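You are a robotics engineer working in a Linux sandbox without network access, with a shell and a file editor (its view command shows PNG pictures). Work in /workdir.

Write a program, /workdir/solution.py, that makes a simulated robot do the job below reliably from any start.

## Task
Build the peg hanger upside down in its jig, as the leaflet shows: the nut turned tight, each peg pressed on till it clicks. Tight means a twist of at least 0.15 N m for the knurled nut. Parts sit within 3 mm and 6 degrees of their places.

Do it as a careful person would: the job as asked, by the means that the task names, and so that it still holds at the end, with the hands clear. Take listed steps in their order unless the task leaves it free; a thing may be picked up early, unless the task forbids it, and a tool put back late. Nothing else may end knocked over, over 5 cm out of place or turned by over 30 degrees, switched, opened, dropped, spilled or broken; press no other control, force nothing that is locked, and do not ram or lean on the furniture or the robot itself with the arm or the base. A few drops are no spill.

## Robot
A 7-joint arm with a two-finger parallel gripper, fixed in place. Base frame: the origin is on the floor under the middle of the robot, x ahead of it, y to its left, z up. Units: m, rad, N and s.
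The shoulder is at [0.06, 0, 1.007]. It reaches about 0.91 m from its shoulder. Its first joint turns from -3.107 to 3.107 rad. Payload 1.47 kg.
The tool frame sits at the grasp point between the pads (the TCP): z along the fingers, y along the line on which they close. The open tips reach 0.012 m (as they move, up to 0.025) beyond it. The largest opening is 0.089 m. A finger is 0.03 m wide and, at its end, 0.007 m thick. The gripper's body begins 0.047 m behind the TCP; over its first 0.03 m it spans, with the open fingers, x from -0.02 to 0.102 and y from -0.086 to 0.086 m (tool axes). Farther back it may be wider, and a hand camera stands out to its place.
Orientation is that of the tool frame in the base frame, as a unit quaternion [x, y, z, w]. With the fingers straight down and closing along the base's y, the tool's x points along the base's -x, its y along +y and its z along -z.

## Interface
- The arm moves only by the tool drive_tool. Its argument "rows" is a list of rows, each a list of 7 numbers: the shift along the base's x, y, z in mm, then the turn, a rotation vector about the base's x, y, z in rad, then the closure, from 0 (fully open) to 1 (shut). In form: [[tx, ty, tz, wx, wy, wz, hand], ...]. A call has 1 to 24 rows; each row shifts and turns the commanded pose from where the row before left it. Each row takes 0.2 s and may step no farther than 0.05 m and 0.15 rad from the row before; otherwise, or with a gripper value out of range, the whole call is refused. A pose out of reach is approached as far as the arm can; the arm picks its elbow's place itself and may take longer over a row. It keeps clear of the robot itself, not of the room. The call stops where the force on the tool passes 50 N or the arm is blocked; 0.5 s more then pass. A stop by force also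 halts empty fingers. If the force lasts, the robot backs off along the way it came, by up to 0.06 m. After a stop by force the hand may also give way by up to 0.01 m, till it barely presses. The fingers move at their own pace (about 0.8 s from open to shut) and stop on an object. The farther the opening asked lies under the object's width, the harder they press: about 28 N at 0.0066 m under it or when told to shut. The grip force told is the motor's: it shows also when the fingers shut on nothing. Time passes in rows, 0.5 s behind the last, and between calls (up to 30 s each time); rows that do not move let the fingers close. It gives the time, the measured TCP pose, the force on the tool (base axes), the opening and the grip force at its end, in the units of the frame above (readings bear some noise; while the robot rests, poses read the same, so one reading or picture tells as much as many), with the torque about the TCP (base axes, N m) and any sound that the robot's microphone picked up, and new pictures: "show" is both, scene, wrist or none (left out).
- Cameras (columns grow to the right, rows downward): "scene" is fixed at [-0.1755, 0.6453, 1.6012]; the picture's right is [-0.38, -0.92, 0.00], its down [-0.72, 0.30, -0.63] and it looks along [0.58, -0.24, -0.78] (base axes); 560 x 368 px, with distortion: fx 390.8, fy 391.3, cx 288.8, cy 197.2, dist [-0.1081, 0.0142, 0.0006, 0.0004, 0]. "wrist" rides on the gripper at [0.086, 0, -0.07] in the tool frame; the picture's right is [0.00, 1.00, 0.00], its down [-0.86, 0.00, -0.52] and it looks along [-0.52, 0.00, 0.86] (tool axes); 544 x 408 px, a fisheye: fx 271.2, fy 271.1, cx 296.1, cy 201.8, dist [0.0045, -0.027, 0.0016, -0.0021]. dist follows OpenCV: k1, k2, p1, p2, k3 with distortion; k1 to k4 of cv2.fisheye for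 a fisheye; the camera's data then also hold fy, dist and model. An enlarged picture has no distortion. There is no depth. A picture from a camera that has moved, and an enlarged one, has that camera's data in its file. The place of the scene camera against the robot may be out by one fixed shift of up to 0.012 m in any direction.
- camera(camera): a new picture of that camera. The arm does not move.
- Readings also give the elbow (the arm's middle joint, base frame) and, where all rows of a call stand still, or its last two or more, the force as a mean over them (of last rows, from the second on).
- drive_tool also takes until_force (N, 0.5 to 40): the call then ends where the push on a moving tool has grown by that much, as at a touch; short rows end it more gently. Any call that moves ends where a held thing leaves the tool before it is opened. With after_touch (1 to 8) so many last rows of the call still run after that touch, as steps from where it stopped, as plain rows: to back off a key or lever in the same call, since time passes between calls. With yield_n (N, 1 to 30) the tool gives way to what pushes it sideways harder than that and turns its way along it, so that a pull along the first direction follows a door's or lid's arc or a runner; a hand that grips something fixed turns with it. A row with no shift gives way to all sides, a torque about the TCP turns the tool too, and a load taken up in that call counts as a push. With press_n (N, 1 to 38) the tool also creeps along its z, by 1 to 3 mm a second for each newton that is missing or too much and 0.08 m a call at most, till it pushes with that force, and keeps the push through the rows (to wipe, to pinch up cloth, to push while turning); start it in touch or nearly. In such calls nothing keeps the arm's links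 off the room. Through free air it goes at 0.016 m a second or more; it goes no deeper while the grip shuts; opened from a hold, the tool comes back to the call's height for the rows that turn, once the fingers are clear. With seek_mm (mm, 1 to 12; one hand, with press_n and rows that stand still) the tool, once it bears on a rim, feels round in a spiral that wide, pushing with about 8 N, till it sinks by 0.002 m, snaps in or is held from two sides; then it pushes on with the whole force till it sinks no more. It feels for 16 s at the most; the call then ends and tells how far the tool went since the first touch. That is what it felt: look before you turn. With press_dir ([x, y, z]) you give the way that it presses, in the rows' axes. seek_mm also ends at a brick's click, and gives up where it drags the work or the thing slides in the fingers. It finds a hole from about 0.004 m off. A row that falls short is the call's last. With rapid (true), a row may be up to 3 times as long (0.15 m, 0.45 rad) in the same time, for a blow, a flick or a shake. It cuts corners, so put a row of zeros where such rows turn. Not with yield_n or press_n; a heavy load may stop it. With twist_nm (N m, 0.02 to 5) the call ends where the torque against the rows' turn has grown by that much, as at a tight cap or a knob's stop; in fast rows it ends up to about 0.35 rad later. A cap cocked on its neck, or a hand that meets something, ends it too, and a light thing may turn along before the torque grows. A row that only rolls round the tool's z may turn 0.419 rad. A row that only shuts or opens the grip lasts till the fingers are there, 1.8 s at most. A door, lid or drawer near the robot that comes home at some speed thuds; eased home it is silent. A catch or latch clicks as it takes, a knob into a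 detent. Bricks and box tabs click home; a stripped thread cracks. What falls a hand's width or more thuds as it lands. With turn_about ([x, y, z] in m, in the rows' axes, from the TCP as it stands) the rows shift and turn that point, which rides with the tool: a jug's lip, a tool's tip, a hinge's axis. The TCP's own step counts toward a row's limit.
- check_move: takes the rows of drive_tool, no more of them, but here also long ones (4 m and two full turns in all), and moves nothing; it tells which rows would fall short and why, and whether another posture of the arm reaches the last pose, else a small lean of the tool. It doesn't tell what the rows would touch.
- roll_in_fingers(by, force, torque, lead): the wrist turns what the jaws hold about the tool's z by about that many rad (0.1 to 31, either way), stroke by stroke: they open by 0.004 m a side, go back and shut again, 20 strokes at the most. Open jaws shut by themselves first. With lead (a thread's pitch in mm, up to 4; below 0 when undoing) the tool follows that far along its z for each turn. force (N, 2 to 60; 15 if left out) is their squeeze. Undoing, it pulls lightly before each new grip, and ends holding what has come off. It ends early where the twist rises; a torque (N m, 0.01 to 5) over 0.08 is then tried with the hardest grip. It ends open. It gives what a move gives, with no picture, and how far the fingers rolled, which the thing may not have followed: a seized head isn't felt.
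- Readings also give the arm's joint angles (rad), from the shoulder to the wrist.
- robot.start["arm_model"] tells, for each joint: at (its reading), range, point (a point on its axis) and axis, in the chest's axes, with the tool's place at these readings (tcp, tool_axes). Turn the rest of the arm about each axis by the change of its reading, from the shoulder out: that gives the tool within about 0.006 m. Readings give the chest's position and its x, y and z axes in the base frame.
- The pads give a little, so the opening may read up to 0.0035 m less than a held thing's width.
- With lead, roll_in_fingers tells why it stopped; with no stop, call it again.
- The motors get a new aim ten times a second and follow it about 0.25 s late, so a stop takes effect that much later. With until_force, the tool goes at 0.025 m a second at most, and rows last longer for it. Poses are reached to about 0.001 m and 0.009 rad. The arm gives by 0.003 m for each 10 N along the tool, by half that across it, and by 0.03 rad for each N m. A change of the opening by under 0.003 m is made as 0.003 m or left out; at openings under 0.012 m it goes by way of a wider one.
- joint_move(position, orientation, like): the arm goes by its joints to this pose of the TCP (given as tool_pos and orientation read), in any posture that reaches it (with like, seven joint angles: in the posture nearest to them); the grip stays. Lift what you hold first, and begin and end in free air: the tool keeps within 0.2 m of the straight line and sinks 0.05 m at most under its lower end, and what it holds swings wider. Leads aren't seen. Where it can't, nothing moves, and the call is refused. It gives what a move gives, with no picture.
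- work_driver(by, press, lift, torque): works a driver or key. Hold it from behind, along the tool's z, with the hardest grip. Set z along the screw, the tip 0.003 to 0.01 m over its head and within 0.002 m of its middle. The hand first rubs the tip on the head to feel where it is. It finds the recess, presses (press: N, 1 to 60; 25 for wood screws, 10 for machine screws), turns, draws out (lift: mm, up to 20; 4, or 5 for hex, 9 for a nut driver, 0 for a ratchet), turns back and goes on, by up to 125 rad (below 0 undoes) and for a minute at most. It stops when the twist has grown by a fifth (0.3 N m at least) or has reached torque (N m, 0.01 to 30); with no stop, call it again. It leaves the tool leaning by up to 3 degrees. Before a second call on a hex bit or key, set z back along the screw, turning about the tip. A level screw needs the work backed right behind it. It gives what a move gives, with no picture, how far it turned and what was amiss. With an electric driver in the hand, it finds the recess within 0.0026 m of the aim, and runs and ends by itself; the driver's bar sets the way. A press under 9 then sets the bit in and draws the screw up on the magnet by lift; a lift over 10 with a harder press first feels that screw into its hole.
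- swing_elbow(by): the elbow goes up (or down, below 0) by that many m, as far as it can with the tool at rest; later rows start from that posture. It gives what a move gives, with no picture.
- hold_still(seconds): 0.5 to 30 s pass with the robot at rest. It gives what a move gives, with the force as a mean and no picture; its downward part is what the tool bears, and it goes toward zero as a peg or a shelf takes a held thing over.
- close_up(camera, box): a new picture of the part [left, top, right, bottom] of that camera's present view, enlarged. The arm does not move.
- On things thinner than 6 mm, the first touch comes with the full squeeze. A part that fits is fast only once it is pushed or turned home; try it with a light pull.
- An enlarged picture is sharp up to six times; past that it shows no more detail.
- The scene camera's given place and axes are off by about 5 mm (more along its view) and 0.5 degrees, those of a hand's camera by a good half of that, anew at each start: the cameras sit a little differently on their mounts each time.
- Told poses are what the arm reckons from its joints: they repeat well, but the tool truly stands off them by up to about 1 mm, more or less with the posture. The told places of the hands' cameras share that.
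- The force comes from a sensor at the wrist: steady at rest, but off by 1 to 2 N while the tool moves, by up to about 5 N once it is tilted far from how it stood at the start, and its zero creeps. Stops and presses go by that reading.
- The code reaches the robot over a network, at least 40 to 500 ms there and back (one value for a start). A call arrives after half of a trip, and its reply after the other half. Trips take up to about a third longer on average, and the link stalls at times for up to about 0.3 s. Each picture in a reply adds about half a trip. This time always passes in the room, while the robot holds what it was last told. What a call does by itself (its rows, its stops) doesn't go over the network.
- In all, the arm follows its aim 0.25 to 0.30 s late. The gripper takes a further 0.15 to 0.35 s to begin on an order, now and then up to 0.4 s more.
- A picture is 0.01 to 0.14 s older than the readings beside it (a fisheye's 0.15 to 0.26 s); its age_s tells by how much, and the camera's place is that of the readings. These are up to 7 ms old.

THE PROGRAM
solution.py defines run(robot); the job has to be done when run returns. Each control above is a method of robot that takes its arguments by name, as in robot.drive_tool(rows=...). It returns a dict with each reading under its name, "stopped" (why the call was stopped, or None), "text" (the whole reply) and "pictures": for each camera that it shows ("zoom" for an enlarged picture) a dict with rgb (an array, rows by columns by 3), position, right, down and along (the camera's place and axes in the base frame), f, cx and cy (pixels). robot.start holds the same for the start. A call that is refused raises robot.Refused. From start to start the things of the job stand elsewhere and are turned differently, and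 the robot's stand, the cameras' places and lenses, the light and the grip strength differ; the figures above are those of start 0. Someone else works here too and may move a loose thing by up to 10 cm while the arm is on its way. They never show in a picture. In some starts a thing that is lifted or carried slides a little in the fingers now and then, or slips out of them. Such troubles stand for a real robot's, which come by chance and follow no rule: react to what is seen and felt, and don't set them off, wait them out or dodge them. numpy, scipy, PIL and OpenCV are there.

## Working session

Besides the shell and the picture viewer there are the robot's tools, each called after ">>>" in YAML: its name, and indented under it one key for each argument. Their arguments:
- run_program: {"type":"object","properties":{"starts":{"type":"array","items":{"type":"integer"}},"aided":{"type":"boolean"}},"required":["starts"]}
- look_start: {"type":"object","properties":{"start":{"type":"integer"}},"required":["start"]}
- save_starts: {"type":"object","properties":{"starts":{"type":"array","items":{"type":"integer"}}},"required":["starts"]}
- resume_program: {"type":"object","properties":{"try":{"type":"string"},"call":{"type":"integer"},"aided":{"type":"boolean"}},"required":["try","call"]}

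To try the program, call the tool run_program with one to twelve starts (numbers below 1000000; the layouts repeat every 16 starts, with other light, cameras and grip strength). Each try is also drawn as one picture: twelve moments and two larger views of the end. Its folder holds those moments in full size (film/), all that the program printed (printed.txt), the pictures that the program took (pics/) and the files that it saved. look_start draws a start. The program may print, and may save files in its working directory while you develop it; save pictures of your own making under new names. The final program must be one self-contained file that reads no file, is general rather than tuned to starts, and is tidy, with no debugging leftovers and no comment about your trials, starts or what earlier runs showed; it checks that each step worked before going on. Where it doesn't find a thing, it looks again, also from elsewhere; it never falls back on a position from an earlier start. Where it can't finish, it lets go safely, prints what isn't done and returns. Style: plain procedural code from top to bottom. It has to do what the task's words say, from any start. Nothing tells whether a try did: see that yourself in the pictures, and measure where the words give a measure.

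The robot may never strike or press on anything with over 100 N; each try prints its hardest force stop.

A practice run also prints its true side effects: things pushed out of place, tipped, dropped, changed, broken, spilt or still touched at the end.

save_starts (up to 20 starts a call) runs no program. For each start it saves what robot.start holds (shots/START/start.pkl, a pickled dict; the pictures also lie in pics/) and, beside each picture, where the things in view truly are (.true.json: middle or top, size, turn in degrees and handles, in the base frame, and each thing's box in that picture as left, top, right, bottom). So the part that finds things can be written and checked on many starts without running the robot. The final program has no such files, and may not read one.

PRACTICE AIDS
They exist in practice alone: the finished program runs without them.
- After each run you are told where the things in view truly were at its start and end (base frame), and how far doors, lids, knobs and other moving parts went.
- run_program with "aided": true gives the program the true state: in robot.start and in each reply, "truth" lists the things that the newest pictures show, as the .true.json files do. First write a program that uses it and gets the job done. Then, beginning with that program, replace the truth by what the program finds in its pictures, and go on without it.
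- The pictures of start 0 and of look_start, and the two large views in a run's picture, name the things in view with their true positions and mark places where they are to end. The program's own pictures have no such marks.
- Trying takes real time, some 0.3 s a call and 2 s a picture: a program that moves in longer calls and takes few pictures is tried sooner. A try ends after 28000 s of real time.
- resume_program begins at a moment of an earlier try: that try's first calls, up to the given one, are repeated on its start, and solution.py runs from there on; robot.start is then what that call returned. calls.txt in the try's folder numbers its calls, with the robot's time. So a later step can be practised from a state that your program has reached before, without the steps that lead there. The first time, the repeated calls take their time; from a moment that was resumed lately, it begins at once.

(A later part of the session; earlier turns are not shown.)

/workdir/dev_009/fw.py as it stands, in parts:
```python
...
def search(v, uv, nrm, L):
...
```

>>> run_program:
  starts: [32,34,45,36,33,35,42,37,46,39,41,44]
  aided: true

```text
start 32: the program ran to its end; ended at 353 s after 193 calls; force stops 0; side effects: hanger peg7 is still touched; picture: runs/011_start32/film.png
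truly, at the start (base frame, m): slotted hub middle [0.643, 0.364, 0.777], turned -45.0 degrees; curved hanger arm middle [0.321, 0.725, 0.772], turned -58.0 degrees; curved hanger arm middle [0.296, 0.7, 0.772], turned -58.0 degrees; curved hanger arm middle [0.271, 0.675, 0.772], turned -58.0 degrees; curved hanger arm middle [0.247, 0.651, 0.772], turned -58.0 degrees; curved hanger arm middle [0.222, 0.626, 0.772], turned -58.0 degrees; curved hanger arm middle [0.197, 0.601, 0.772], turned -58.0 degrees; curved hanger arm middle [0.172, 0.576, 0.772], turned -58.0 degrees; curved hanger arm middle [0.148, 0.552, 0.772], turned -58.0 degrees; clamp disc middle [0.712, 0.295, 0.769], turned -45.0 degrees; clothes peg middle [0.514, 0.281, 0.796], turned -45.0 degrees; clothes peg middle [0.549, 0.245, 0.796], turned -45.0 degrees; clothes peg middle [0.585, 0.21, 0.796], turned -45.0 degrees; clothes peg middle [0.62, 0.175, 0.796], turned -45.0 degrees; clothes peg middle [0.465, 0.231, 0.796], turned -45.0 degrees; clothes peg middle [0.5, 0.196, 0.796], turned -45.0 degrees
truly, at the end (base frame, m): curved hanger arm middle [0.321, 0.725, 0.772], turned -58.0 degrees; curved hanger arm middle [0.296, 0.7, 0.772], turned -58.0 degrees; curved hanger arm middle [0.271, 0.675, 0.772], turned -58.0 degrees; curved hanger arm middle [0.247, 0.651, 0.772], turned -58.0 degrees; curved hanger arm middle [0.401, 0.522, 0.835], turned 89.0 degrees; curved hanger arm middle [0.457, 0.509, 0.835], turned 44.0 degrees; clamp disc middle [0.712, 0.295, 0.769], turned -45.0 degrees; clothes peg middle [0.514, 0.281, 0.796], turned -45.0 degrees; clothes peg middle [0.549, 0.245, 0.796], turned -100.0 degrees; clothes peg middle [0.593, 0.162, 0.771], turned 87.0 degrees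; clothes peg middle [0.482, 0.551, 0.873], turned 43.0 degrees; clothes peg middle [0.15, 0.592, 0.767], turned 45.0 degrees; clothes peg middle [0.57, 0.125, 0.796], turned -45.0 degrees; knurled nut middle [0.619, 0.269, 0.769], turned -45.0 degrees; peg hanger jig board middle [0.414, 0.449, 0.782], turned -45.0 degrees; peg hanger leaflet middle [0.604, 0.685, 0.873], turned -50.0 degrees
drop: the peg slipped out of the fingers
peg 6: row 6 steps farther than a row can; nothing moved
peg 6: row 6 steps farther than a row can; nothing moved
peg 6: row 6 steps farther than a row can; nothing moved
peg 6: row 6 steps farther than a row can; nothing moved
peg 6: row 6 steps farther than a row can; nothing moved
peg 6: row 6 steps farther than a row can; nothing moved
peg 6: row 6 steps farther than a row can; nothing moved
Stopped, as peg 6 went wrong again and again. Not done: peg 6, drop, peg 3.
standing clear: row 6 steps farther than a row can; nothing moved

start 34: the program ran to its end; ended at 304 s after 181 calls; force stops 0; side effects: hanger peg7 is still touched; picture: runs/011_start34/film.png
truly, at the start (base frame, m): slotted hub middle [0.643, 0.364, 0.777], turned -45.0 degrees; curved hanger arm middle [0.321, 0.725, 0.772], turned -58.0 degrees; curved hanger arm middle [0.296, 0.7, 0.772], turned -58.0 degrees; curved hanger arm middle [0.271, 0.675, 0.772], turned -58.0 degrees; curved hanger arm middle [0.247, 0.651, 0.772], turned -58.0 degrees; curved hanger arm middle [0.222, 0.626, 0.772], turned -58.0 degrees; curved hanger arm middle [0.197, 0.601, 0.772], turned -58.0 degrees; curved hanger arm middle [0.172, 0.576, 0.772], turned -58.0 degrees; curved hanger arm middle [0.148, 0.552, 0.772], turned -58.0 degrees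; clamp disc middle [0.712, 0.295, 0.769], turned -45.0 degrees; clothes peg middle [0.514, 0.281, 0.796], turned -45.0 degrees; clothes peg middle [0.549, 0.245, 0.796], turned -45.0 degrees; clothes peg middle [0.585, 0.21, 0.796], turned -45.0 degrees; clothes peg middle [0.62, 0.175, 0.796], turned -45.0 degrees; clothes peg middle [0.465, 0.231, 0.796], turned -45.0 degrees; clothes peg middle [0.5, 0.196, 0.796], turned -45.0 degrees
truly, at the end (base frame, m): slotted hub middle [0.407, 0.446, 0.836], turned -46.0 degrees; curved hanger arm middle [0.319, 0.724, 0.772], turned -59.0 degrees; curved hanger arm middle [0.294, 0.7, 0.772], turned -59.0 degrees; curved hanger arm middle [0.269, 0.676, 0.772], turned -59.0 degrees; curved hanger arm middle [0.243, 0.651, 0.772], turned -59.0 degrees; curved hanger arm middle [0.396, 0.52, 0.835], turned 88.0 degrees; curved hanger arm middle [0.451, 0.506, 0.835], turned 44.0 degrees; curved hanger arm middle [0.467, 0.402, 0.835], turned -45.0 degrees; curved hanger arm middle [0.362, 0.386, 0.835], turned -136.0 degrees; clamp disc middle [0.703, 0.288, 0.769], turned -46.0 degrees; clothes peg middle [0.505, 0.277, 0.796], turned -46.0 degrees; clothes peg middle [0.54, 0.241, 0.796], turned -46.0 degrees; clothes peg middle [0.575, 0.205, 0.796], turned -46.0 degrees; clothes peg middle [0.609, 0.169, 0.796], turned -46.0 degrees; clothes peg middle [0.477, 0.548, 0.873], turned 44.0 degrees; clothes peg middle [0.336, 0.344, 0.873], turned 42.0 degrees
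peg 6: row 6 steps farther than a row can; nothing moved
peg 6: row 6 steps farther than a row can; nothing moved
peg 6: row 6 steps farther than a row can; nothing moved
peg 6: row 6 steps farther than a row can; nothing moved
peg 6: row 6 steps farther than a row can; nothing moved
peg 6: row 6 steps farther than a row can; nothing moved
peg 6: row 6 steps farther than a row can; nothing moved
Stopped, as peg 6 went wrong again and again. Not done: peg 6, drop, peg 3.
standing clear: row 6 steps farther than a row can; nothing moved

start 45: the program ran to its end; ended at 807 s after 333 calls; force stops 0; side effects: none; picture: runs/011_start45/film.png
truly, at the start (base frame, m): slotted hub middle [0.643, 0.364, 0.777], turned -45.0 degrees; curved hanger arm middle [0.321, 0.725, 0.772], turned -58.0 degrees; curved hanger arm middle [0.296, 0.7, 0.772], turned -58.0 degrees; curved hanger arm middle [0.271, 0.675, 0.772], turned -58.0 degrees; curved hanger arm middle [0.247, 0.651, 0.772], turned -58.0 degrees; curved hanger arm middle [0.222, 0.626, 0.772], turned -58.0 degrees; curved hanger arm middle [0.197, 0.601, 0.772], turned -58.0 degrees; curved hanger arm middle [0.172, 0.576, 0.772], turned -58.0 degrees; curved hanger arm middle [0.148, 0.552, 0.772], turned -58.0 degrees; clamp disc middle [0.712, 0.295, 0.769], turned -45.0 degrees; clothes peg middle [0.514, 0.281, 0.796], turned -45.0 degrees; clothes peg middle [0.549, 0.245, 0.796], turned -45.0 degrees; clothes peg middle [0.585, 0.21, 0.796], turned -45.0 degrees; clothes peg middle [0.62, 0.175, 0.796], turned -45.0 degrees; clothes peg middle [0.465, 0.231, 0.796], turned -45.0 degrees; clothes peg middle [0.5, 0.196, 0.796], turned -45.0 degrees
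truly, at the end (base frame, m): slotted hub middle [0.414, 0.448, 0.836], turned -44.0 degrees; curved hanger arm middle [0.321, 0.724, 0.772], turned -58.0 degrees; curved hanger arm middle [0.296, 0.7, 0.772], turned -58.0 degrees; curved hanger arm middle [0.271, 0.675, 0.772], turned -58.0 degrees; curved hanger arm middle [0.246, 0.65, 0.772], turned -58.0 degrees; curved hanger arm middle [0.475, 0.405, 0.835], turned -44.0 degrees; clamp disc middle [0.712, 0.294, 0.769], turned -45.0 degrees; clothes peg middle [0.514, 0.28, 0.796], turned -45.0 degrees; clothes peg middle [0.593, 0.238, 0.767], turned -108.0 degrees; clothes peg middle [0.587, 0.203, 0.797], turned -44.0 degrees; clothes peg middle [0.62, 0.174, 0.796], turned -45.0 degrees; clothes peg middle [0.479, 0.553, 0.873], turned 45.0 degrees; clothes peg middle [0.532, 0.218, 0.767], turned 49.0 degrees; clothes peg middle [0.571, 0.125, 0.796], turned -45.0 degrees; knurled nut middle [0.619, 0.269, 0.769], turned -45.0 degrees; peg hanger jig board middle [0.414, 0.448, 0.782], turned -45.0 degrees
arm 1: the arm did not go down
arm 6: the arm did not go down
peg 6: the peg is not where it was
peg 6: the peg on its face is not where it was
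peg 6: the peg is not where it was
peg 6: the peg on its edge is not where it was
peg 6: the peg on its face is not where it was
peg 6: the peg on its edge is not where it was
peg 6: the arm did not get there (None)
Stopped, as peg 6 went wrong again and again. Not done: peg 6, drop, peg 3.
standing clear: the arm did not get there (None)

start 36: the program ran to its end; ended at 323 s after 180 calls; force stops 0; side effects: hanger peg7 is still touched; picture: runs/011_start36/film.png
truly, at the start (base frame, m): slotted hub middle [0.678, 0.329, 0.777], turned -45.0 degrees; curved hanger arm middle [0.356, 0.69, 0.772], turned -58.0 degrees; curved hanger arm middle [0.331, 0.665, 0.772], turned -58.0 degrees; curved hanger arm middle [0.307, 0.64, 0.772], turned -58.0 degrees; curved hanger arm middle [0.282, 0.615, 0.772], turned -58.0 degrees; curved hanger arm middle [0.257, 0.591, 0.772], turned -58.0 degrees; curved hanger arm middle [0.232, 0.566, 0.772], turned -58.0 degrees; curved hanger arm middle [0.208, 0.541, 0.772], turned -58.0 degrees; curved hanger arm middle [0.183, 0.516, 0.772], turned -58.0 degrees; clamp disc middle [0.747, 0.26, 0.769], turned -45.0 degrees; clothes peg middle [0.549, 0.245, 0.796], turned -45.0 degrees; clothes peg middle [0.585, 0.21, 0.796], turned -45.0 degrees; clothes peg middle [0.62, 0.175, 0.796], turned -45.0 degrees; clothes peg middle [0.655, 0.139, 0.796], turned -45.0 degrees; clothes peg middle [0.5, 0.196, 0.796], turned -45.0 degrees; clothes peg middle [0.535, 0.161, 0.796], turned -45.0 degrees
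truly, at the end (base frame, m): slotted hub middle [0.449, 0.413, 0.836], turned -43.0 degrees; curved hanger arm middle [0.356, 0.69, 0.772], turned -58.0 degrees; curved hanger arm middle [0.331, 0.665, 0.772], turned -58.0 degrees; curved hanger arm middle [0.307, 0.64, 0.772], turned -58.0 degrees; curved hanger arm middle [0.282, 0.615, 0.772], turned -58.0 degrees; curved hanger arm middle [0.433, 0.486, 0.835], turned 92.0 degrees; curved hanger arm middle [0.489, 0.475, 0.835], turned 48.0 degrees; curved hanger arm middle [0.511, 0.372, 0.835], turned -43.0 degrees; clamp disc middle [0.747, 0.259, 0.769], turned -45.0 degrees; clothes peg middle [0.549, 0.245, 0.796], turned -45.0 degrees; clothes peg middle [0.585, 0.21, 0.796], turned -41.0 degrees; clothes peg middle [0.62, 0.175, 0.796], turned -45.0 degrees; clothes peg middle [0.512, 0.52, 0.873], turned 47.0 degrees; clothes peg middle [0.382, 0.308, 0.873], turned 47.0 degrees; clothes peg middle [0.184, 0.558, 0.767], turned 46.0 degrees; peg hanger jig board middle [0.449, 0.414, 0.782], turned -45.0 degrees
peg 6: the peg is not where it was
peg 6: row 6 steps farther than a row can; nothing moved
peg 6: row 6 steps farther than a row can; nothing moved
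peg 6: row 6 steps farther than a row can; nothing moved
peg 6: row 6 steps farther than a row can; nothing moved
peg 6: row 6 steps farther than a row can; nothing moved
peg 6: row 6 steps farther than a row can; nothing moved
Stopped, as peg 6 went wrong again and again. Not done: peg 6, drop, peg 3.
standing clear: row 6 steps farther than a row can; nothing moved

start 33: the program ran to its end; ended at 527 s after 264 calls; force stops 0; side effects: none; picture: runs/011_start33/film.png
truly, at the start (base frame, m): slotted hub middle [0.713, 0.223, 0.777], turned -45.0 degrees; curved hanger arm middle [0.392, 0.583, 0.772], turned -58.0 degrees; curved hanger arm middle [0.367, 0.559, 0.772], turned -58.0 degrees; curved hanger arm middle [0.342, 0.534, 0.772], turned -58.0 degrees; curved hanger arm middle [0.317, 0.509, 0.772], turned -58.0 degrees; curved hanger arm middle [0.293, 0.484, 0.772], turned -58.0 degrees; curved hanger arm middle [0.268, 0.46, 0.772], turned -58.0 degrees; curved hanger arm middle [0.243, 0.435, 0.772], turned -58.0 degrees; curved hanger arm middle [0.218, 0.41, 0.772], turned -58.0 degrees; clamp disc middle [0.783, 0.153, 0.769], turned -45.0 degrees; clothes peg middle [0.585, 0.139, 0.796], turned -45.0 degrees; clothes peg middle [0.62, 0.104, 0.796], turned -45.0 degrees; clothes peg middle [0.655, 0.069, 0.796], turned -45.0 degrees; clothes peg middle [0.691, 0.033, 0.796], turned -45.0 degrees; clothes peg middle [0.535, 0.09, 0.796], turned -45.0 degrees; clothes peg middle [0.571, 0.054, 0.796], turned -45.0 degrees
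truly, at the end (base frame, m): slotted hub middle [0.483, 0.308, 0.836], turned -45.0 degrees; curved hanger arm middle [0.391, 0.583, 0.772], turned -58.0 degrees; curved hanger arm middle [0.367, 0.559, 0.772], turned -58.0 degrees; curved hanger arm middle [0.469, 0.381, 0.835], turned 92.0 degrees; curved hanger arm middle [0.526, 0.369, 0.835], turned 46.0 degrees; curved hanger arm middle [0.544, 0.265, 0.835], turned -45.0 degrees; curved hanger arm middle [0.441, 0.246, 0.835], turned -134.0 degrees; curved hanger arm middle [0.243, 0.435, 0.772], turned -58.0 degrees; curved hanger arm middle [0.244, 0.394, 0.772], turned -57.0 degrees; clamp disc middle [0.783, 0.153, 0.769], turned -45.0 degrees; clothes peg middle [0.455, 0.429, 0.873], turned 92.0 degrees; clothes peg middle [0.62, 0.104, 0.796], turned -45.0 degrees; clothes peg middle [0.655, 0.069, 0.796], turned -45.0 degrees; clothes peg middle [0.691, 0.033, 0.796], turned -45.0 degrees; clothes peg middle [0.551, 0.412, 0.873], turned 46.0 degrees; clothes peg middle [0.416, 0.203, 0.873], turned 46.0 degrees
hub: the hub slipped out of the fingers
arm 1: the arm is not where it was
The hanger is built.

start 35: the program ran to its end; ended at 1024 s after 402 calls; force stops 0; side effects: none; picture: runs/011_start35/film.png
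truly, at the start (base frame, m): slotted hub middle [0.678, 0.258, 0.777], turned -45.0 degrees; curved hanger arm middle [0.356, 0.619, 0.772], turned -58.0 degrees; curved hanger arm middle [0.331, 0.594, 0.772], turned -58.0 degrees; curved hanger arm middle [0.307, 0.569, 0.772], turned -58.0 degrees; curved hanger arm middle [0.282, 0.545, 0.772], turned -58.0 degrees; curved hanger arm middle [0.257, 0.52, 0.772], turned -58.0 degrees; curved hanger arm middle [0.232, 0.495, 0.772], turned -58.0 degrees; curved hanger arm middle [0.208, 0.47, 0.772], turned -58.0 degrees; curved hanger arm middle [0.183, 0.446, 0.772], turned -58.0 degrees; clamp disc middle [0.747, 0.189, 0.769], turned -45.0 degrees; clothes peg middle [0.549, 0.175, 0.796], turned -45.0 degrees; clothes peg middle [0.585, 0.139, 0.796], turned -45.0 degrees; clothes peg middle [0.62, 0.104, 0.796], turned -45.0 degrees; clothes peg middle [0.655, 0.069, 0.796], turned -45.0 degrees; clothes peg middle [0.5, 0.125, 0.796], turned -45.0 degrees; clothes peg middle [0.535, 0.09, 0.796], turned -45.0 degrees
truly, at the end (base frame, m): slotted hub middle [0.447, 0.341, 0.836], turned -45.0 degrees; curved hanger arm middle [0.355, 0.617, 0.772], turned -58.0 degrees; curved hanger arm middle [0.33, 0.592, 0.772], turned -58.0 degrees; curved hanger arm middle [0.306, 0.568, 0.772], turned -58.0 degrees; curved hanger arm middle [0.281, 0.543, 0.772], turned -58.0 degrees; curved hanger arm middle [0.432, 0.414, 0.835], turned 92.0 degrees; curved hanger arm middle [0.488, 0.403, 0.835], turned 47.0 degrees; curved hanger arm middle [0.508, 0.3, 0.835], turned -43.0 degrees; curved hanger arm middle [0.404, 0.28, 0.835], turned -134.0 degrees; clamp disc middle [0.746, 0.187, 0.769], turned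 -45.0 degrees; clothes peg middle [0.552, 0.277, 0.873], turned 138.0 degrees; clothes peg middle [0.584, 0.138, 0.796], turned -45.0 degrees; clothes peg middle [0.618, 0.102, 0.796], turned -44.0 degrees; clothes peg middle [0.654, 0.067, 0.796], turned -30.0 degrees; clothes peg middle [0.512, 0.447, 0.873], turned 49.0 degrees; clothes peg middle [0.38, 0.236, 0.873], turned 47.0 degrees
arm 5: the arm did not go down
peg 6: the peg is not where it was
peg 3: the fingers met something on the way to the peg on its edge
peg 3: the peg on its edge is not where it was
peg 3: the peg on its face is not where it was
peg 3: the peg on its edge is not where it was
peg 3: the peg on its edge is not where it was
The hanger is built.

start 42: the program ran to its end; ended at 627 s after 304 calls; force stops 1, the hardest at 50 N; side effects: hanger peg8 is still touched; picture: runs/011_start42/film.png
truly, at the start (base frame, m): slotted hub middle [0.607, 0.329, 0.777], turned -45.0 degrees; curved hanger arm middle [0.285, 0.69, 0.772], turned -58.0 degrees; curved hanger arm middle [0.261, 0.665, 0.772], turned -58.0 degrees; curved hanger arm middle [0.236, 0.64, 0.772], turned -58.0 degrees; curved hanger arm middle [0.211, 0.615, 0.772], turned -58.0 degrees; curved hanger arm middle [0.186, 0.591, 0.772], turned -58.0 degrees; curved hanger arm middle [0.162, 0.566, 0.772], turned -58.0 degrees; curved hanger arm middle [0.137, 0.541, 0.772], turned -58.0 degrees; curved hanger arm middle [0.112, 0.516, 0.772], turned -58.0 degrees; clamp disc middle [0.677, 0.26, 0.769], turned -45.0 degrees; clothes peg middle [0.479, 0.245, 0.796], turned -45.0 degrees; clothes peg middle [0.514, 0.21, 0.796], turned -45.0 degrees; clothes peg middle [0.549, 0.175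, 0.796], turned -45.0 degrees; clothes peg middle [0.585, 0.139, 0.796], turned -45.0 degrees; clothes peg middle [0.429, 0.196, 0.796], turned -45.0 degrees; clothes peg middle [0.465, 0.161, 0.796], turned -45.0 degrees
truly, at the end (base frame, m): slotted hub middle [0.378, 0.413, 0.836], turned -45.0 degrees; curved hanger arm middle [0.285, 0.69, 0.772], turned -58.0 degrees; curved hanger arm middle [0.261, 0.665, 0.772], turned -58.0 degrees; curved hanger arm middle [0.236, 0.64, 0.772], turned -58.0 degrees; curved hanger arm middle [0.211, 0.615, 0.772], turned -58.0 degrees; curved hanger arm middle [0.366, 0.486, 0.835], turned 91.0 degrees; curved hanger arm middle [0.421, 0.474, 0.835], turned 45.0 degrees; curved hanger arm middle [0.439, 0.37, 0.835], turned -44.0 degrees; curved hanger arm middle [0.335, 0.352, 0.835], turned -135.0 degrees; clamp disc middle [0.677, 0.259, 0.769], turned -45.0 degrees; clothes peg middle [0.479, 0.245, 0.796], turned -45.0 degrees; clothes peg middle [0.514, 0.21, 0.796], turned -46.0 degrees; clothes peg middle [0.549, 0.175, 0.796], turned -45.0 degrees; clothes peg middle [0.585, 0.139, 0.796], turned -45.0 degrees; clothes peg middle [0.446, 0.517, 0.873], turned 45.0 degrees; clothes peg middle [0.31, 0.309, 0.873], turned 44.0 degrees
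peg 6: the peg is not where it was
peg 6: the peg on its face is not where it was
peg 6: the arm did not get there (stopped in row 1: the arm was blocked (arm near the robot's body); the commanded pose is now the measured one)
peg 6: the peg is not where it was
peg 3: the fingers did not close on the peg on its face
peg 3: row 6 steps farther than a row can; nothing moved
peg 3: row 6 steps farther than a row can; nothing moved
peg 3: row 6 steps farther than a row can; nothing moved
peg 3: row 6 steps farther than a row can; nothing moved
peg 3: row 6 steps farther than a row can; nothing moved
peg 3: row 6 steps farther than a row can; nothing moved
Stopped, as peg 3 went wrong again and again. Not done: peg 3.
standing clear: row 6 steps farther than a row can; nothing moved

start 37: the program ran to its end; ended at 666 s after 303 calls; force stops 0; side effects: none; picture: runs/011_start37/film.png
truly, at the start (base frame, m): slotted hub middle [0.562, -0.197, 0.777], turned -90.0 degrees; curved hanger arm middle [0.589, 0.286, 0.772], turned -103.0 degrees; curved hanger arm middle [0.554, 0.286, 0.772], turned -103.0 degrees; curved hanger arm middle [0.519, 0.286, 0.772], turned -103.0 degrees; curved hanger arm middle [0.484, 0.286, 0.772], turned -103.0 degrees; curved hanger arm middle [0.449, 0.286, 0.772], turned -103.0 degrees; curved hanger arm middle [0.414, 0.286, 0.772], turned -103.0 degrees; curved hanger arm middle [0.379, 0.286, 0.772], turned -103.0 degrees; curved hanger arm middle [0.344, 0.286, 0.772], turned -103.0 degrees; clamp disc middle [0.562, -0.295, 0.769], turned -90.0 degrees; clothes peg middle [0.412, -0.165, 0.796], turned -90.0 degrees; clothes peg middle [0.412, -0.215, 0.796], turned -90.0 degrees; clothes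 peg middle [0.412, -0.265, 0.796], turned -90.0 degrees; clothes peg middle [0.412, -0.315, 0.796], turned -90.0 degrees; clothes peg middle [0.342, -0.165, 0.796], turned -90.0 degrees; clothes peg middle [0.342, -0.215, 0.796], turned -90.0 degrees
truly, at the end (base frame, m): slotted hub middle [0.459, 0.025, 0.836], turned -90.0 degrees; curved hanger arm middle [0.589, 0.286, 0.772], turned -103.0 degrees; curved hanger arm middle [0.554, 0.286, 0.772], turned -103.0 degrees; curved hanger arm middle [0.519, 0.286, 0.772], turned -103.0 degrees; curved hanger arm middle [0.484, 0.286, 0.772], turned -103.0 degrees; curved hanger arm middle [0.501, 0.087, 0.835], turned 47.0 degrees; curved hanger arm middle [0.533, 0.038, 0.835], turned 1.0 degrees; curved hanger arm middle [0.472, -0.048, 0.835], turned -90.0 degrees; curved hanger arm middle [0.385, 0.013, 0.835], turned 179.0 degrees; clamp disc middle [0.562, -0.295, 0.769], turned -90.0 degrees; clothes peg middle [0.49, -0.219, 0.771], turned 173.0 degrees; clothes peg middle [0.412, -0.215, 0.796], turned -90.0 degrees; clothes peg middle [0.412, -0.265, 0.796], turned -90.0 degrees; clothes peg middle [0.412, -0.315, 0.796], turned -90.0 degrees; clothes peg middle [0.581, 0.052, 0.873], turned 0.0 degrees; clothes peg middle [0.337, 0.001, 0.873], turned -2.0 degrees
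peg 3: the fingers met something on the way to the peg on its edge
peg 3: the arm did not get there (None)
peg 3: the arm did not get there (None)
peg 3: the arm did not get there (None)
peg 3: the arm did not get there (None)
peg 3: the arm did not get there (None)
peg 3: the arm did not get there (None)
Stopped, as peg 3 went wrong again and again. Not done: peg 3.
standing clear: the arm did not get there (None)

start 46: the program ran to its end; ended at 735 s after 307 calls; force stops 0; side effects: none; picture: runs/011_start46/film.png
truly, at the start (base frame, m): slotted hub middle [0.562, -0.297, 0.777], turned -90.0 degrees; curved hanger arm middle [0.589, 0.186, 0.772], turned -103.0 degrees; curved hanger arm middle [0.554, 0.186, 0.772], turned -103.0 degrees; curved hanger arm middle [0.519, 0.186, 0.772], turned -103.0 degrees; curved hanger arm middle [0.484, 0.186, 0.772], turned -103.0 degrees; curved hanger arm middle [0.449, 0.186, 0.772], turned -103.0 degrees; curved hanger arm middle [0.414, 0.186, 0.772], turned -103.0 degrees; curved hanger arm middle [0.379, 0.186, 0.772], turned -103.0 degrees; curved hanger arm middle [0.344, 0.186, 0.772], turned -103.0 degrees; clamp disc middle [0.562, -0.395, 0.769], turned -90.0 degrees; clothes peg middle [0.412, -0.265, 0.796], turned -90.0 degrees; clothes peg middle [0.412, -0.315, 0.796], turned -90.0 degrees; clothes peg middle [0.412, -0.365, 0.796], turned -90.0 degrees; clothes peg middle [0.412, -0.415, 0.796], turned -90.0 degrees; clothes peg middle [0.342, -0.265, 0.796], turned -90.0 degrees; clothes peg middle [0.342, -0.315, 0.796], turned -90.0 degrees
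truly, at the end (base frame, m): slotted hub middle [0.459, -0.074, 0.836], turned -90.0 degrees; curved hanger arm middle [0.589, 0.186, 0.772], turned -103.0 degrees; curved hanger arm middle [0.554, 0.186, 0.772], turned -103.0 degrees; curved hanger arm middle [0.519, 0.186, 0.772], turned -103.0 degrees; curved hanger arm middle [0.484, 0.186, 0.772], turned -103.0 degrees; curved hanger arm middle [0.504, -0.014, 0.835], turned 44.0 degrees; curved hanger arm middle [0.533, -0.062, 0.835], turned 0.0 degrees; curved hanger arm middle [0.472, -0.148, 0.835], turned -89.0 degrees; curved hanger arm middle [0.385, -0.086, 0.835], turned 179.0 degrees; clamp disc middle [0.562, -0.395, 0.769], turned -90.0 degrees; clothes peg middle [0.418, -0.347, 0.771], turned -165.0 degrees; clothes peg middle [0.38, -0.339, 0.771], turned 40.0 degrees; clothes peg middle [0.41, -0.372, 0.797], turned -82.0 degrees; clothes peg middle [0.412, -0.415, 0.796], turned -90.0 degrees; clothes peg middle [0.581, -0.049, 0.873], turned -1.0 degrees; clothes peg middle [0.337, -0.098, 0.873], turned 0.0 degrees
peg 6: the fingers met something on the way to the peg on its edge
peg 6: the peg on its edge is not where it was
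peg 6: the fingers met something on the way to the peg on its edge
peg 6: the fingers met something on the way to the peg on its edge
peg 6: the peg is not where it was
peg 6: the peg is not where it was
peg 6: the fingers met something on the way to the peg on its edge
Stopped, as peg 6 went wrong again and again. Not done: peg 6, drop, peg 3.

start 39: the program ran to its end; ended at 664 s after 297 calls; force stops 1, the hardest at 50 N; side effects: none; picture: runs/011_start39/film.png
truly, at the start (base frame, m): slotted hub middle [0.572, 0.293, 0.777], turned -45.0 degrees; curved hanger arm middle [0.25, 0.654, 0.772], turned -58.0 degrees; curved hanger arm middle [0.225, 0.629, 0.772], turned -58.0 degrees; curved hanger arm middle [0.201, 0.605, 0.772], turned -58.0 degrees; curved hanger arm middle [0.176, 0.58, 0.772], turned -58.0 degrees; curved hanger arm middle [0.151, 0.555, 0.772], turned -58.0 degrees; curved hanger arm middle [0.126, 0.53, 0.772], turned -58.0 degrees; curved hanger arm middle [0.102, 0.506, 0.772], turned -58.0 degrees; curved hanger arm middle [0.077, 0.481, 0.772], turned -58.0 degrees; clamp disc middle [0.641, 0.224, 0.769], turned -45.0 degrees; clothes peg middle [0.443, 0.21, 0.796], turned -45.0 degrees; clothes peg middle [0.479, 0.175, 0.796], turned -45.0 degrees; clothes peg middle [0.514, 0.139, 0.796], turned -45.0 degrees; clothes peg middle [0.549, 0.104, 0.796], turned -45.0 degrees; clothes peg middle [0.394, 0.161, 0.796], turned -45.0 degrees; clothes peg middle [0.429, 0.125, 0.796], turned -45.0 degrees
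truly, at the end (base frame, m): slotted hub middle [0.343, 0.377, 0.836], turned -45.0 degrees; curved hanger arm middle [0.25, 0.654, 0.772], turned -58.0 degrees; curved hanger arm middle [0.225, 0.629, 0.772], turned -58.0 degrees; curved hanger arm middle [0.201, 0.605, 0.772], turned -58.0 degrees; curved hanger arm middle [0.176, 0.58, 0.772], turned -58.0 degrees; curved hanger arm middle [0.329, 0.451, 0.835], turned 92.0 degrees; curved hanger arm middle [0.385, 0.439, 0.835], turned 47.0 degrees; curved hanger arm middle [0.404, 0.334, 0.835], turned -44.0 degrees; curved hanger arm middle [0.3, 0.316, 0.835], turned -135.0 degrees; clamp disc middle [0.641, 0.224, 0.769], turned -45.0 degrees; clothes peg middle [0.544, 0.226, 0.771], turned -155.0 degrees; clothes peg middle [0.448, 0.31, 0.873], turned 135.0 degrees; clothes peg middle [0.514, 0.139, 0.796], turned -47.0 degrees; clothes peg middle [0.549, 0.104, 0.796], turned -45.0 degrees; clothes peg middle [0.409, 0.483, 0.873], turned 47.0 degrees; clothes peg middle [0.275, 0.273, 0.873], turned 45.0 degrees
peg 6: the peg is not where it was
peg 3: the fingers met something on the way to the peg on its edge
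peg 3: the peg is not where it was
peg 3: the fingers did not close on the peg on its edge
The hanger is built.

start 41: the program ran to its end; ended at 554 s after 273 calls; force stops 0; side effects: none; picture: runs/011_start41/film.png
truly, at the start (base frame, m): slotted hub middle [0.607, 0.258, 0.777], turned -45.0 degrees; curved hanger arm middle [0.285, 0.619, 0.772], turned -58.0 degrees; curved hanger arm middle [0.261, 0.594, 0.772], turned -58.0 degrees; curved hanger arm middle [0.236, 0.569, 0.772], turned -58.0 degrees; curved hanger arm middle [0.211, 0.545, 0.772], turned -58.0 degrees; curved hanger arm middle [0.186, 0.52, 0.772], turned -58.0 degrees; curved hanger arm middle [0.162, 0.495, 0.772], turned -58.0 degrees; curved hanger arm middle [0.137, 0.47, 0.772], turned -58.0 degrees; curved hanger arm middle [0.112, 0.446, 0.772], turned -58.0 degrees; clamp disc middle [0.677, 0.189, 0.769], turned -45.0 degrees; clothes peg middle [0.479, 0.175, 0.796], turned -45.0 degrees; clothes peg middle [0.514, 0.139, 0.796], turned -45.0 degrees; clothes peg middle [0.549, 0.104, 0.796], turned -45.0 degrees; clothes peg middle [0.585, 0.069, 0.796], turned -45.0 degrees; clothes peg middle [0.429, 0.125, 0.796], turned -45.0 degrees; clothes peg middle [0.465, 0.09, 0.796], turned -45.0 degrees
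truly, at the end (base frame, m): slotted hub middle [0.378, 0.343, 0.836], turned -46.0 degrees; curved hanger arm middle [0.285, 0.619, 0.772], turned -58.0 degrees; curved hanger arm middle [0.261, 0.594, 0.772], turned -58.0 degrees; curved hanger arm middle [0.236, 0.569, 0.772], turned -58.0 degrees; curved hanger arm middle [0.211, 0.545, 0.772], turned -58.0 degrees; curved hanger arm middle [0.366, 0.416, 0.835], turned 91.0 degrees; curved hanger arm middle [0.421, 0.403, 0.835], turned 46.0 degrees; curved hanger arm middle [0.438, 0.298, 0.835], turned -46.0 degrees; curved hanger arm middle [0.334, 0.282, 0.835], turned -134.0 degrees; clamp disc middle [0.677, 0.189, 0.769], turned -45.0 degrees; clothes peg middle [0.562, 0.185, 0.771], turned -114.0 degrees; clothes peg middle [0.514, 0.139, 0.796], turned -45.0 degrees; clothes peg middle [0.481, 0.273, 0.873], turned -46.0 degrees; clothes peg middle [0.585, 0.069, 0.796], turned -45.0 degrees; clothes peg middle [0.446, 0.447, 0.873], turned 46.0 degrees; clothes peg middle [0.31, 0.239, 0.873], turned 45.0 degrees
peg 3: the fingers met something on the way to the peg on its edge
peg 3: the arm did not get there (None)
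The hanger is built.

start 44: the program ran to its end; ended at 710 s after 320 calls; force stops 0; side effects: hanger peg7 is still touched; picture: runs/011_start44/film.png
truly, at the start (base frame, m): slotted hub middle [0.643, 0.223, 0.777], turned -45.0 degrees; curved hanger arm middle [0.321, 0.583, 0.772], turned -58.0 degrees; curved hanger arm middle [0.296, 0.559, 0.772], turned -58.0 degrees; curved hanger arm middle [0.271, 0.534, 0.772], turned -58.0 degrees; curved hanger arm middle [0.247, 0.509, 0.772], turned -58.0 degrees; curved hanger arm middle [0.222, 0.484, 0.772], turned -58.0 degrees; curved hanger arm middle [0.197, 0.46, 0.772], turned -58.0 degrees; curved hanger arm middle [0.172, 0.435, 0.772], turned -58.0 degrees; curved hanger arm middle [0.148, 0.41, 0.772], turned -58.0 degrees; clamp disc middle [0.712, 0.153, 0.769], turned -45.0 degrees; clothes peg middle [0.514, 0.139, 0.796], turned -45.0 degrees; clothes peg middle [0.549, 0.104, 0.796], turned -45.0 degrees; clothes peg middle [0.585, 0.069, 0.796], turned -45.0 degrees; clothes peg middle [0.62, 0.033, 0.796], turned -45.0 degrees; clothes peg middle [0.465, 0.09, 0.796], turned -45.0 degrees; clothes peg middle [0.5, 0.054, 0.796], turned -45.0 degrees
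truly, at the end (base frame, m): slotted hub middle [0.413, 0.307, 0.836], turned -43.0 degrees; curved hanger arm middle [0.321, 0.583, 0.772], turned -58.0 degrees; curved hanger arm middle [0.296, 0.559, 0.772], turned -58.0 degrees; curved hanger arm middle [0.271, 0.534, 0.772], turned -58.0 degrees; curved hanger arm middle [0.246, 0.509, 0.772], turned -58.0 degrees; curved hanger arm middle [0.398, 0.38, 0.835], turned 92.0 degrees; curved hanger arm middle [0.455, 0.369, 0.835], turned 46.0 degrees; curved hanger arm middle [0.475, 0.265, 0.835], turned -43.0 degrees; curved hanger arm middle [0.371, 0.245, 0.835], turned -134.0 degrees; clamp disc middle [0.712, 0.153, 0.769], turned -45.0 degrees; clothes peg middle [0.529, 0.099, 0.767], turned 43.0 degrees; clothes peg middle [0.549, 0.104, 0.796], turned -48.0 degrees; clothes peg middle [0.585, 0.068, 0.796], turned -43.0 degrees; clothes peg middle [0.383, 0.427, 0.873], turned -89.0 degrees; clothes peg middle [0.479, 0.412, 0.873], turned 47.0 degrees; clothes peg middle [0.346, 0.201, 0.873], turned 45.0 degrees
peg 6: the fingers met something on the way to the peg on its face
peg 6: the peg is not where it was
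peg 6: the peg on its edge is not where it was
peg 6: the peg on its face is not where it was
peg 3: the peg is not where it was
peg 3: row 6 steps farther than a row can; nothing moved
peg 3: row 6 steps farther than a row can; nothing moved
peg 3: row 6 steps farther than a row can; nothing moved
peg 3: row 6 steps farther than a row can; nothing moved
peg 3: row 6 steps farther than a row can; nothing moved
peg 3: row 6 steps farther than a row can; nothing moved
Stopped, as peg 3 went wrong again and again. Not done: peg 3.
standing clear: row 6 steps farther than a row can; nothing moved
```

```bash
cd /workdir; mkdir -p dev_011 && cp dev/p?_*.py dev_011/; cat > dev/press.py <<'E'
import sys,re,glob
import numpy as np
for run in sys.argv[1:]:
    L=open(f'/workdir/runs/{run}/log.txt').read().split('\n')
    hook=[l for l in L if '] hook ' in l][-1]
    h=np.array(re.search(r'\] hook \S+ \[([^\]]*)\]',hook).group(1).split(),float)
    out=np.arctan2(h[1],h[0]-60); print('##',run,'dist',round(np.hypot(h[0]-60,h[1])))
    line=''
    for l in L:
        m=re.search(r'== peg (\d) (\d)',l)
        if m:
            if '|' in line: print(line)
            line=f'{m.group(1)}.{m.group(2)}'
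        m=re.search(r'(press|unloaded) \[([^\]]*)\] \[([^\]]*)\] \[([^\]]*)\] (\w+)(.*)',l)
        if m and line:
            c=np.array(m.group(2).split(),float); F=np.array(m.group(3).split(),float)
            r=F[0]*np.cos(out)+F[1]*np.sin(out); t=-F[0]*np.sin(out)+F[1]*np.cos(out)
            line+=f" |{'U' if m.group(1)[0]=='u' else ''} {c[2]:.1f}({np.hypot(c[0],c[1]):.1f}) F{F[2]:.0f}/{r:.0f}/{t:.0f}"+('*' if m.group(5)=='True' else '')
        m=re.search(r'\]    peg (\S+) \[([^\]]*)\]',l)
        if m: line+=' seen '+' '.join(m.group(2).split()[:3])
    if '|' in line: print(line)
E
python3 dev/press.py $(ls runs | grep 011)
```

```text
## 011_start32 dist 571
5.0 | 9.3(0.4) F1/-0/0 | 9.1(0.5) F3/0/-0 | 8.0(0.6) F6/0/0 | 7.8(0.4) F7/0/0 | 7.5(0.3) F10/0/-0 | 7.1(0.7) F13/-0/0 | 5.8(0.5) F13/1/0 | 5.5(0.4) F15/1/-0 | 5.2(0.3) F18/-1/-0 | 5.0(0.3) F19/-0/-0 | 1.2(0.3) F18/2/0* |U 1.3(0.8) F1/3/0* seen 0.17 -0.12 2.4
1.0 | 9.3(0.8) F1/1/0 | 8.4(0.5) F3/1/-0 | 7.3(0.7) F6/0/0 | 7.0(0.8) F9/0/-1 | 6.5(0.9) F12/-0/0 | 5.0(1.0) F14/-1/-0 | 4.7(0.9) F17/-1/-0 | 0.8(0.6) F14/2/0* |U 1.1(0.5) F1/1/-0* seen 0.21 0.39 0.99
## 011_start33 dist 524
5.0 | 6.0(0.5) F0/-0/-1 | 6.2(0.7) F3/0/0 | 5.7(0.7) F6/-0/-1 | 4.5(0.6) F7/0/0 | 4.0(0.6) F8/0/-0 | 3.2(0.7) F10/1/0 | -0.3(0.6) F9/1/0* |U -0.2(1.5) F0/-0/-0* seen -1.52 -0.06 1.72
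1.0 | 6.9(0.7) F2/-0/-0 | 5.9(0.2) F3/1/0 | 5.2(0.2) F7/-1/-1 | 4.0(0.4) F9/0/-0 | 3.2(0.5) F13/-1/-0 | -0.5(0.7) F9/1/-1* |U -0.4(0.9) F3/0/-0* seen 0.73 -0.47 -0.05
6.0 | 8.1(0.2) F1/0/0 | 7.8(0.3) F3/1/-0 | 6.8(0.3) F5/0/0 | 6.6(0.2) F8/-0/0 | 6.3(0.4) F10/-0/0 | 6.0(0.4) F13/-1/0 | 4.6(0.2) F14/-0/-0 | 4.3(0.2) F17/0/-0 | 4.0(0.1) F19/-1/-0 | 0.2(0.4) F18/1/1* |U 0.5(1.8) F2/0/-0* seen -0.94 1.9 2.63
3.0 | 7.3(0.4) F1/-0/0 | 7.0(0.2) F4/1/-0 | 6.1(0.1) F6/0/-0 | 5.8(0.1) F8/1/-0 | 5.8(0.0) F12/-0/0 | 5.5(0.1) F14/-1/0 | 5.3(0.4) F17/-1/0 | 3.9(0.1) F18/-1/-0 | 3.6(0.2) F21/-0/-0 | 3.0(0.4) F23/0/0 | -1.1(0.4) F20/2/-1* |U -1.0(1.7) F1/1/-0* seen -0.05 -1.34 -0.07
## 011_start34 dist 572
5.0 | 8.5(0.3) F0/-0/-0 | 8.0(0.1) F2/1/-0 | 7.1(0.6) F5/0/-0 | 6.6(0.6) F7/0/-1 | 6.4(0.7) F10/-0/-1 | 6.1(0.6) F12/0/-0 | 5.9(0.6) F14/1/-0 | 5.8(0.6) F16/0/-0 | 4.3(0.8) F17/0/0 | 4.2(0.8) F20/1/0 | 3.9(0.8) F22/0/-0 | 3.6(0.6) F24/0/1 | 0.1(0.9) F23/2/0* |U 0.3(2.2) F1/2/0* seen -0.78 -1.61 2.41
1.0 | 7.4(0.7) F1/0/0 | 6.9(0.6) F4/1/0 | 6.3(0.3) F6/0/0 | 5.8(0.2) F10/-1/0 | 5.2(0.1) F13/-1/-0 | 4.2(0.6) F15/-1/-0 | 3.6(0.6) F18/-1/0 | -0.6(0.7) F15/1/-0* |U -0.4(1.2) F1/1/-0* seen 0.25 -0.3 1.09
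## 011_start35 dist 519
5.0 | 7.9(0.4) F1/-0/-0 | 7.5(0.3) F4/-0/0 | 6.9(0.3) F6/0/-0 | 6.8(0.2) F6/1/0 | 6.4(0.3) F10/0/0 | 4.9(0.5) F12/-1/0 | 4.7(0.4) F14/-0/-0 | 4.3(0.4) F15/1/0 | 0.7(0.4) F14/2/1* |U 0.7(1.3) F1/0/0* seen -1.11 0.09 2.58
1.0 | 8.6(0.4) F2/0/0 | 7.8(0.3) F5/0/1 | 7.2(0.6) F6/0/0 | 6.8(0.6) F10/-1/-0 | 6.5(0.3) F13/-1/-1 | 5.5(0.5) F15/-1/0 | 4.8(0.5) F19/-0/-0 | 0.8(1.3) F17/1/1* |U 1.1(1.7) F1/1/1* seen 1.08 -0.78 1.15
6.1 | 7.5(1.1) F1/0/-0 | 7.1(1.1) F4/0/0 | 6.6(0.9) F5/1/-0 | 6.2(0.7) F8/1/-0 | 5.8(0.8) F11/-0/-0 | 4.3(1.1) F13/0/-0 | 3.8(1.2) F15/-1/-0 | 0.3(0.7) F13/1/0* |U 0.4(0.8) F1/1/-0* seen 0.07 0.27 1.23
3.5 | 7.3(0.2) F1/-0/-0 | 7.0(0.3) F4/0/0 | 6.3(0.3) F6/1/0 | 5.8(0.1) F8/-0/0 | 5.7(0.1) F10/0/-0 | 4.4(0.2) F13/-1/0 | 3.9(0.1) F14/0/-0 | 0.2(0.3) F12/1/-1* |U 0.2(1.6) F1/-1/-0* seen 0.06 -1.5 1.28
## 011_start36 dist 568
5.0 | 8.1(0.4) F1/0/0 | 8.1(0.6) F3/-0/-0 | 7.2(0.4) F5/1/-1 | 6.9(0.4) F7/0/-1 | 5.5(0.3) F9/1/0 | 5.0(0.5) F11/-0/0 | 4.4(0.7) F13/0/-1 | 1.2(0.7) F12/1/0* |U 1.3(1.6) F1/0/0* seen -1.06 0.43 2.36
1.0 | 8.2(0.2) F1/-0/0 | 8.0(0.1) F3/0/1 | 7.0(0.3) F7/0/0 | 6.7(0.3) F10/-1/0 | 6.7(0.4) F13/-1/-0 | 6.3(0.3) F15/-1/0 | 5.0(0.5) F18/-1/0 | 4.6(0.5) F21/-0/-0 | 3.9(0.3) F24/-0/0 | -0.4(0.8) F20/1/0* |U -0.0(1.1) F0/1/0* seen 0.29 -0.54 0.36
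## 011_start37 dist 401
5.0 | 6.3(0.1) F1/-0/-0 | 6.3(0.1) F3/0/-0 | 5.7(0.1) F5/1/-1 | 5.2(0.1) F8/1/-0 | 3.6(0.1) F11/-0/0 | 3.1(0.1) F13/-0/-0 | 0.0(0.2) F11/1/1* |U 0.1(1.5) F-0/-0/-0* seen -0.25 -0.05 1.75
1.0 | 7.5(0.6) F1/-0/0 | 7.0(0.4) F4/-0/-0 | 6.3(0.4) F8/-0/-1 | 5.6(0.6) F11/-1/1 | 4.4(0.6) F13/-0/0 | 3.9(0.5) F17/-0/-0 | 3.2(0.6) F18/0/-1 | -0.2(0.7) F18/0/-1* |U 0.1(1.1) F1/1/0* seen 0.37 0.51 1.32
6.0 | 8.3(0.3) F0/0/0 | 7.6(0.3) F3/0/-1 | 6.5(0.4) F5/0/0 | 6.1(0.3) F8/0/-0 | 5.7(0.2) F11/-0/1 | 4.5(0.3) F14/-1/-1 | 3.8(0.4) F17/-1/-0 | 3.4(0.4) F20/-0/0 | -0.1(1.2) F19/0/-0* |U 0.0(2.1) F1/0/0* seen -1.38 1.35 1.62
## 011_start39 dist 472
5.0 | 7.7(0.7) F1/0/-0 | 7.3(0.7) F4/0/-0 | 6.6(0.4) F5/0/0 | 6.3(0.4) F8/-0/-0 | 6.1(0.5) F11/0/-0 | 4.7(0.4) F13/-1/0 | 4.2(0.5) F15/-0/0 | 3.7(0.4) F18/-1/0 | 0.4(0.5) F16/1/-0* |U 0.5(1.7) F1/0/1* seen -0.55 0.36 1.66
1.0 | 8.3(0.9) F2/-0/-1 | 7.9(0.5) F4/1/-1 | 7.1(0.6) F6/-0/0 | 6.2(0.3) F11/-1/-1 | 5.2(0.5) F13/-1/0 | 4.6(0.7) F16/-1/-0 | 0.7(0.3) F12/1/0* |U 0.8(0.8) F1/0/-0* seen 0.58 0.14 1.2
6.1 | 8.7(0.6) F1/0/0 | 8.6(0.4) F3/1/-0 | 7.4(0.2) F6/0/-0 | 7.2(0.0) F8/-0/-1 | 6.9(0.1) F11/-0/-1 | 6.8(0.4) F15/-1/-0 | 5.4(0.3) F15/0/0 | 5.2(0.6) F18/-0/0 | 4.9(0.6) F21/0/-0 | 4.4(0.3) F24/-1/0 | 0.9(0.5) F22/1/0* |U 1.1(0.8) F1/1/0* seen -0.72 0.68 1.82
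3.3 | 8.1(0.6) F1/-0/-0 | 7.9(0.5) F4/-1/0 | 7.1(0.4) F6/-1/0 | 6.7(0.4) F8/0/-0 | 6.4(0.7) F11/-1/-0 | 5.9(0.8) F14/-0/-0 | 4.8(0.9) F17/-1/0 | 4.3(0.8) F19/0/0 | 0.0(0.9) F16/1/-1* |U 0.3(2.1) F1/1/1* seen 0.92 -1.34 0.59
## 011_start41 dist 468
5.0 | 8.8(0.5) F1/-1/-0 | 8.5(0.6) F4/-0/-0 | 7.9(0.6) F6/0/0 | 7.5(0.5) F7/1/0 | 7.1(0.6) F11/-1/-0 | 6.8(0.6) F13/-1/-1 | 5.7(0.4) F14/1/-0 | 5.5(0.5) F16/0/-0 | 5.1(1.0) F20/-0/1 | 1.1(0.2) F16/2/0* |U 1.1(0.8) F1/-0/-0* seen -0.78 0.25 1.67
1.0 | 8.0(0.3) F1/0/0 | 7.9(0.5) F3/1/1 | 6.7(0.5) F7/-1/0 | 6.4(0.6) F10/-0/0 | 5.9(0.5) F14/-0/0 | 5.6(0.5) F18/-1/-0 | 4.4(0.3) F20/-1/1 | 3.9(0.3) F23/-1/0 | -0.7(0.9) F19/1/-0* |U -0.4(1.6) F0/2/1* seen 0.71 0.46 1.23
6.0 | 8.9(1.0) F1/-0/-0 | 8.4(0.7) F4/1/1 | 7.7(1.1) F6/0/0 | 7.2(1.2) F9/-0/-0 | 6.9(1.0) F11/-1/-0 | 6.5(1.2) F15/-0/-0 | 5.2(1.0) F16/-0/1 | 5.0(1.0) F19/0/-0 | 4.6(1.0) F21/-0/-0 | 0.7(0.7) F18/2/1* |U 0.8(0.9) F1/1/1* seen -0.94 0.51 1.66
3.2 | 9.2(0.5) F1/0/0 | 8.4(0.5) F4/0/-0 | 8.0(0.7) F6/-0/-0 | 7.5(0.3) F9/-0/-0 | 7.2(0.3) F11/0/0 | 6.8(0.6) F14/-0/1 | 5.4(0.8) F17/-0/0 | 5.2(0.9) F20/-1/-1 | 4.6(0.7) F22/-0/-0 | 0.9(0.7) F18/1/-1* |U 1.1(0.9) F1/0/0* seen -0.16 -0.53 1.67
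## 011_start42 dist 522
5.0 | 8.1(0.3) F1/0/0 | 7.6(0.2) F4/-0/-0 | 7.4(0.4) F5/-0/-0 | 6.9(0.5) F7/-0/-0 | 6.8(0.6) F10/1/0 | 6.4(0.8) F13/-0/-0 | 5.0(0.6) F15/0/0 | 4.8(0.6) F17/-0/-0 | 4.3(0.6) F19/-0/0 | 4.1(0.4) F20/1/-0 | -0.0(0.3) F20/1/-0* |U 0.1(1.5) F1/0/-0* seen -1.13 -0.68 2.
1.0 | 8.3(0.4) F2/0/-0 | 7.9(0.6) F4/1/-0 | 7.0(0.4) F6/0/-0 | 6.5(0.3) F10/-0/1 | 6.1(0.2) F14/-1/-0 | 5.0(0.5) F14/-0/-0 | 4.5(0.4) F19/-2/-0 | 4.1(0.6) F22/-1/-0 | 0.7(0.8) F2/0/-1* | 0.5(0.2) F6/-1/0* | 0.4(0.1) F9/-1/-1* |U 0.6(0.2) F3/-0/-0* seen 0.29 0.12 0.47
6.4 | 8.1(0.5) F1/-0/0 | 8.2(0.5) F3/1/0 | 7.5(0.5) F6/-0/0 | 7.2(0.5) F8/-0/-0 | 6.6(0.7) F12/0/0 | 6.3(0.8) F14/-0/-0 | 5.1(0.6) F15/-0/0 | 4.7(0.6) F17/-0/-0 | 4.4(0.6) F20/0/0 | 0.7(0.6) F17/2/1* |U 0.9(1.1) F1/0/1* seen -0.95 0.62 1.12
## 011_start44 dist 468
5.0 | 8.6(0.4) F1/0/-0 | 8.4(0.1) F3/1/1 | 7.5(0.3) F5/0/-0 | 7.0(0.2) F8/-0/0 | 5.8(0.3) F9/0/-0 | 5.1(0.3) F12/-1/-0 | 4.8(0.3) F14/1/-0 | 1.1(0.5) F14/1/0* |U 1.2(1.5) F1/1/0* seen -0.93 -1.48 2.4
1.0 | 8.7(0.5) F2/0/0 | 7.6(0.6) F4/-0/-0 | 7.2(0.5) F7/-1/1 | 6.7(0.8) F10/-1/1 | 5.5(0.5) F12/-0/-0 | 4.7(0.9) F16/-1/-0 | 4.2(0.9) F18/-0/0 | 0.8(0.4) F16/1/-0* |U 1.0(0.5) F1/1/0* seen 0.51 0.65 1.71
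6.4 | 9.6(0.9) F0/-0/0 | 9.1(0.4) F3/1/-1 | 8.1(0.3) F6/1/-0 | 7.4(0.2) F7/1/0 | 7.2(0.5) F10/-0/-0 | 7.0(0.7) F14/-0/-0 | 6.8(0.6) F17/0/0 | 5.5(0.6) F18/0/-0 | 5.2(0.8) F21/-1/0 | 4.5(1.0) F25/-1/-0 | 0.9(0.3) F23/1/1* |U 1.4(2.0) F1/1/0* seen -1.23 1.39 1.9
## 011_start45 dist 571
5.0 | 8.7(0.2) F1/-0/-0 | 8.1(0.2) F3/1/-0 | 7.9(0.2) F5/1/0 | 7.1(0.2) F8/-0/0 | 6.9(0.2) F10/1/-0 | 6.7(0.1) F12/0/-0 | 6.6(0.2) F14/0/-0 | 6.4(0.2) F16/1/0 | 5.0(0.1) F18/1/-0 | 4.8(0.3) F20/-1/-0 | 4.6(0.4) F22/-1/-0 | 4.2(0.1) F24/-0/-0 | 0.1(0.4) F23/2/0* |U 0.1(1.2) F0/1/-0* seen -0.69 -0.32 2.56
1.0 | 8.8(0.6) F1/0/-0 | 8.3(0.6) F3/1/0 | 7.6(0.4) F6/-1/-1 | 7.2(0.2) F9/-0/-0 | 5.6(0.7) F12/-1/-0 | 5.3(0.2) F14/-1/1 | 4.9(0.3) F17/-0/0 | 0.9(1.1) F16/1/-0* |U 1.4(1.0) F2/1/-0* seen 0.07 -0.3 1.24
## 011_start46 dist 407
5.0 | 7.8(0.7) F1/-0/0 | 7.8(0.6) F3/1/0 | 6.6(0.6) F6/0/0 | 6.3(0.5) F8/0/0 | 6.2(0.6) F11/-0/-0 | 5.8(0.5) F15/-0/-0 | 4.4(0.8) F16/-1/-0 | 4.1(0.7) F18/-0/-0 | 4.0(0.8) F21/-1/-0 | 0.2(0.4) F19/2/0* |U 0.4(1.7) F1/0/-0* seen -0.85 1.42 1.93
1.0 | 7.4(0.9) F1/0/-0 | 6.9(0.4) F5/1/0 | 5.9(0.4) F7/-0/-0 | 5.4(0.4) F10/0/0 | 5.0(0.2) F15/-1/0 | 3.7(0.2) F17/-2/-0 | 3.3(0.1) F20/-1/0 | 3.0(0.3) F23/-1/0 | -0.8(0.9) F22/0/-0* |U -0.6(2.0) F1/2/-0* seen 0.74 -1.32 1.36
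```

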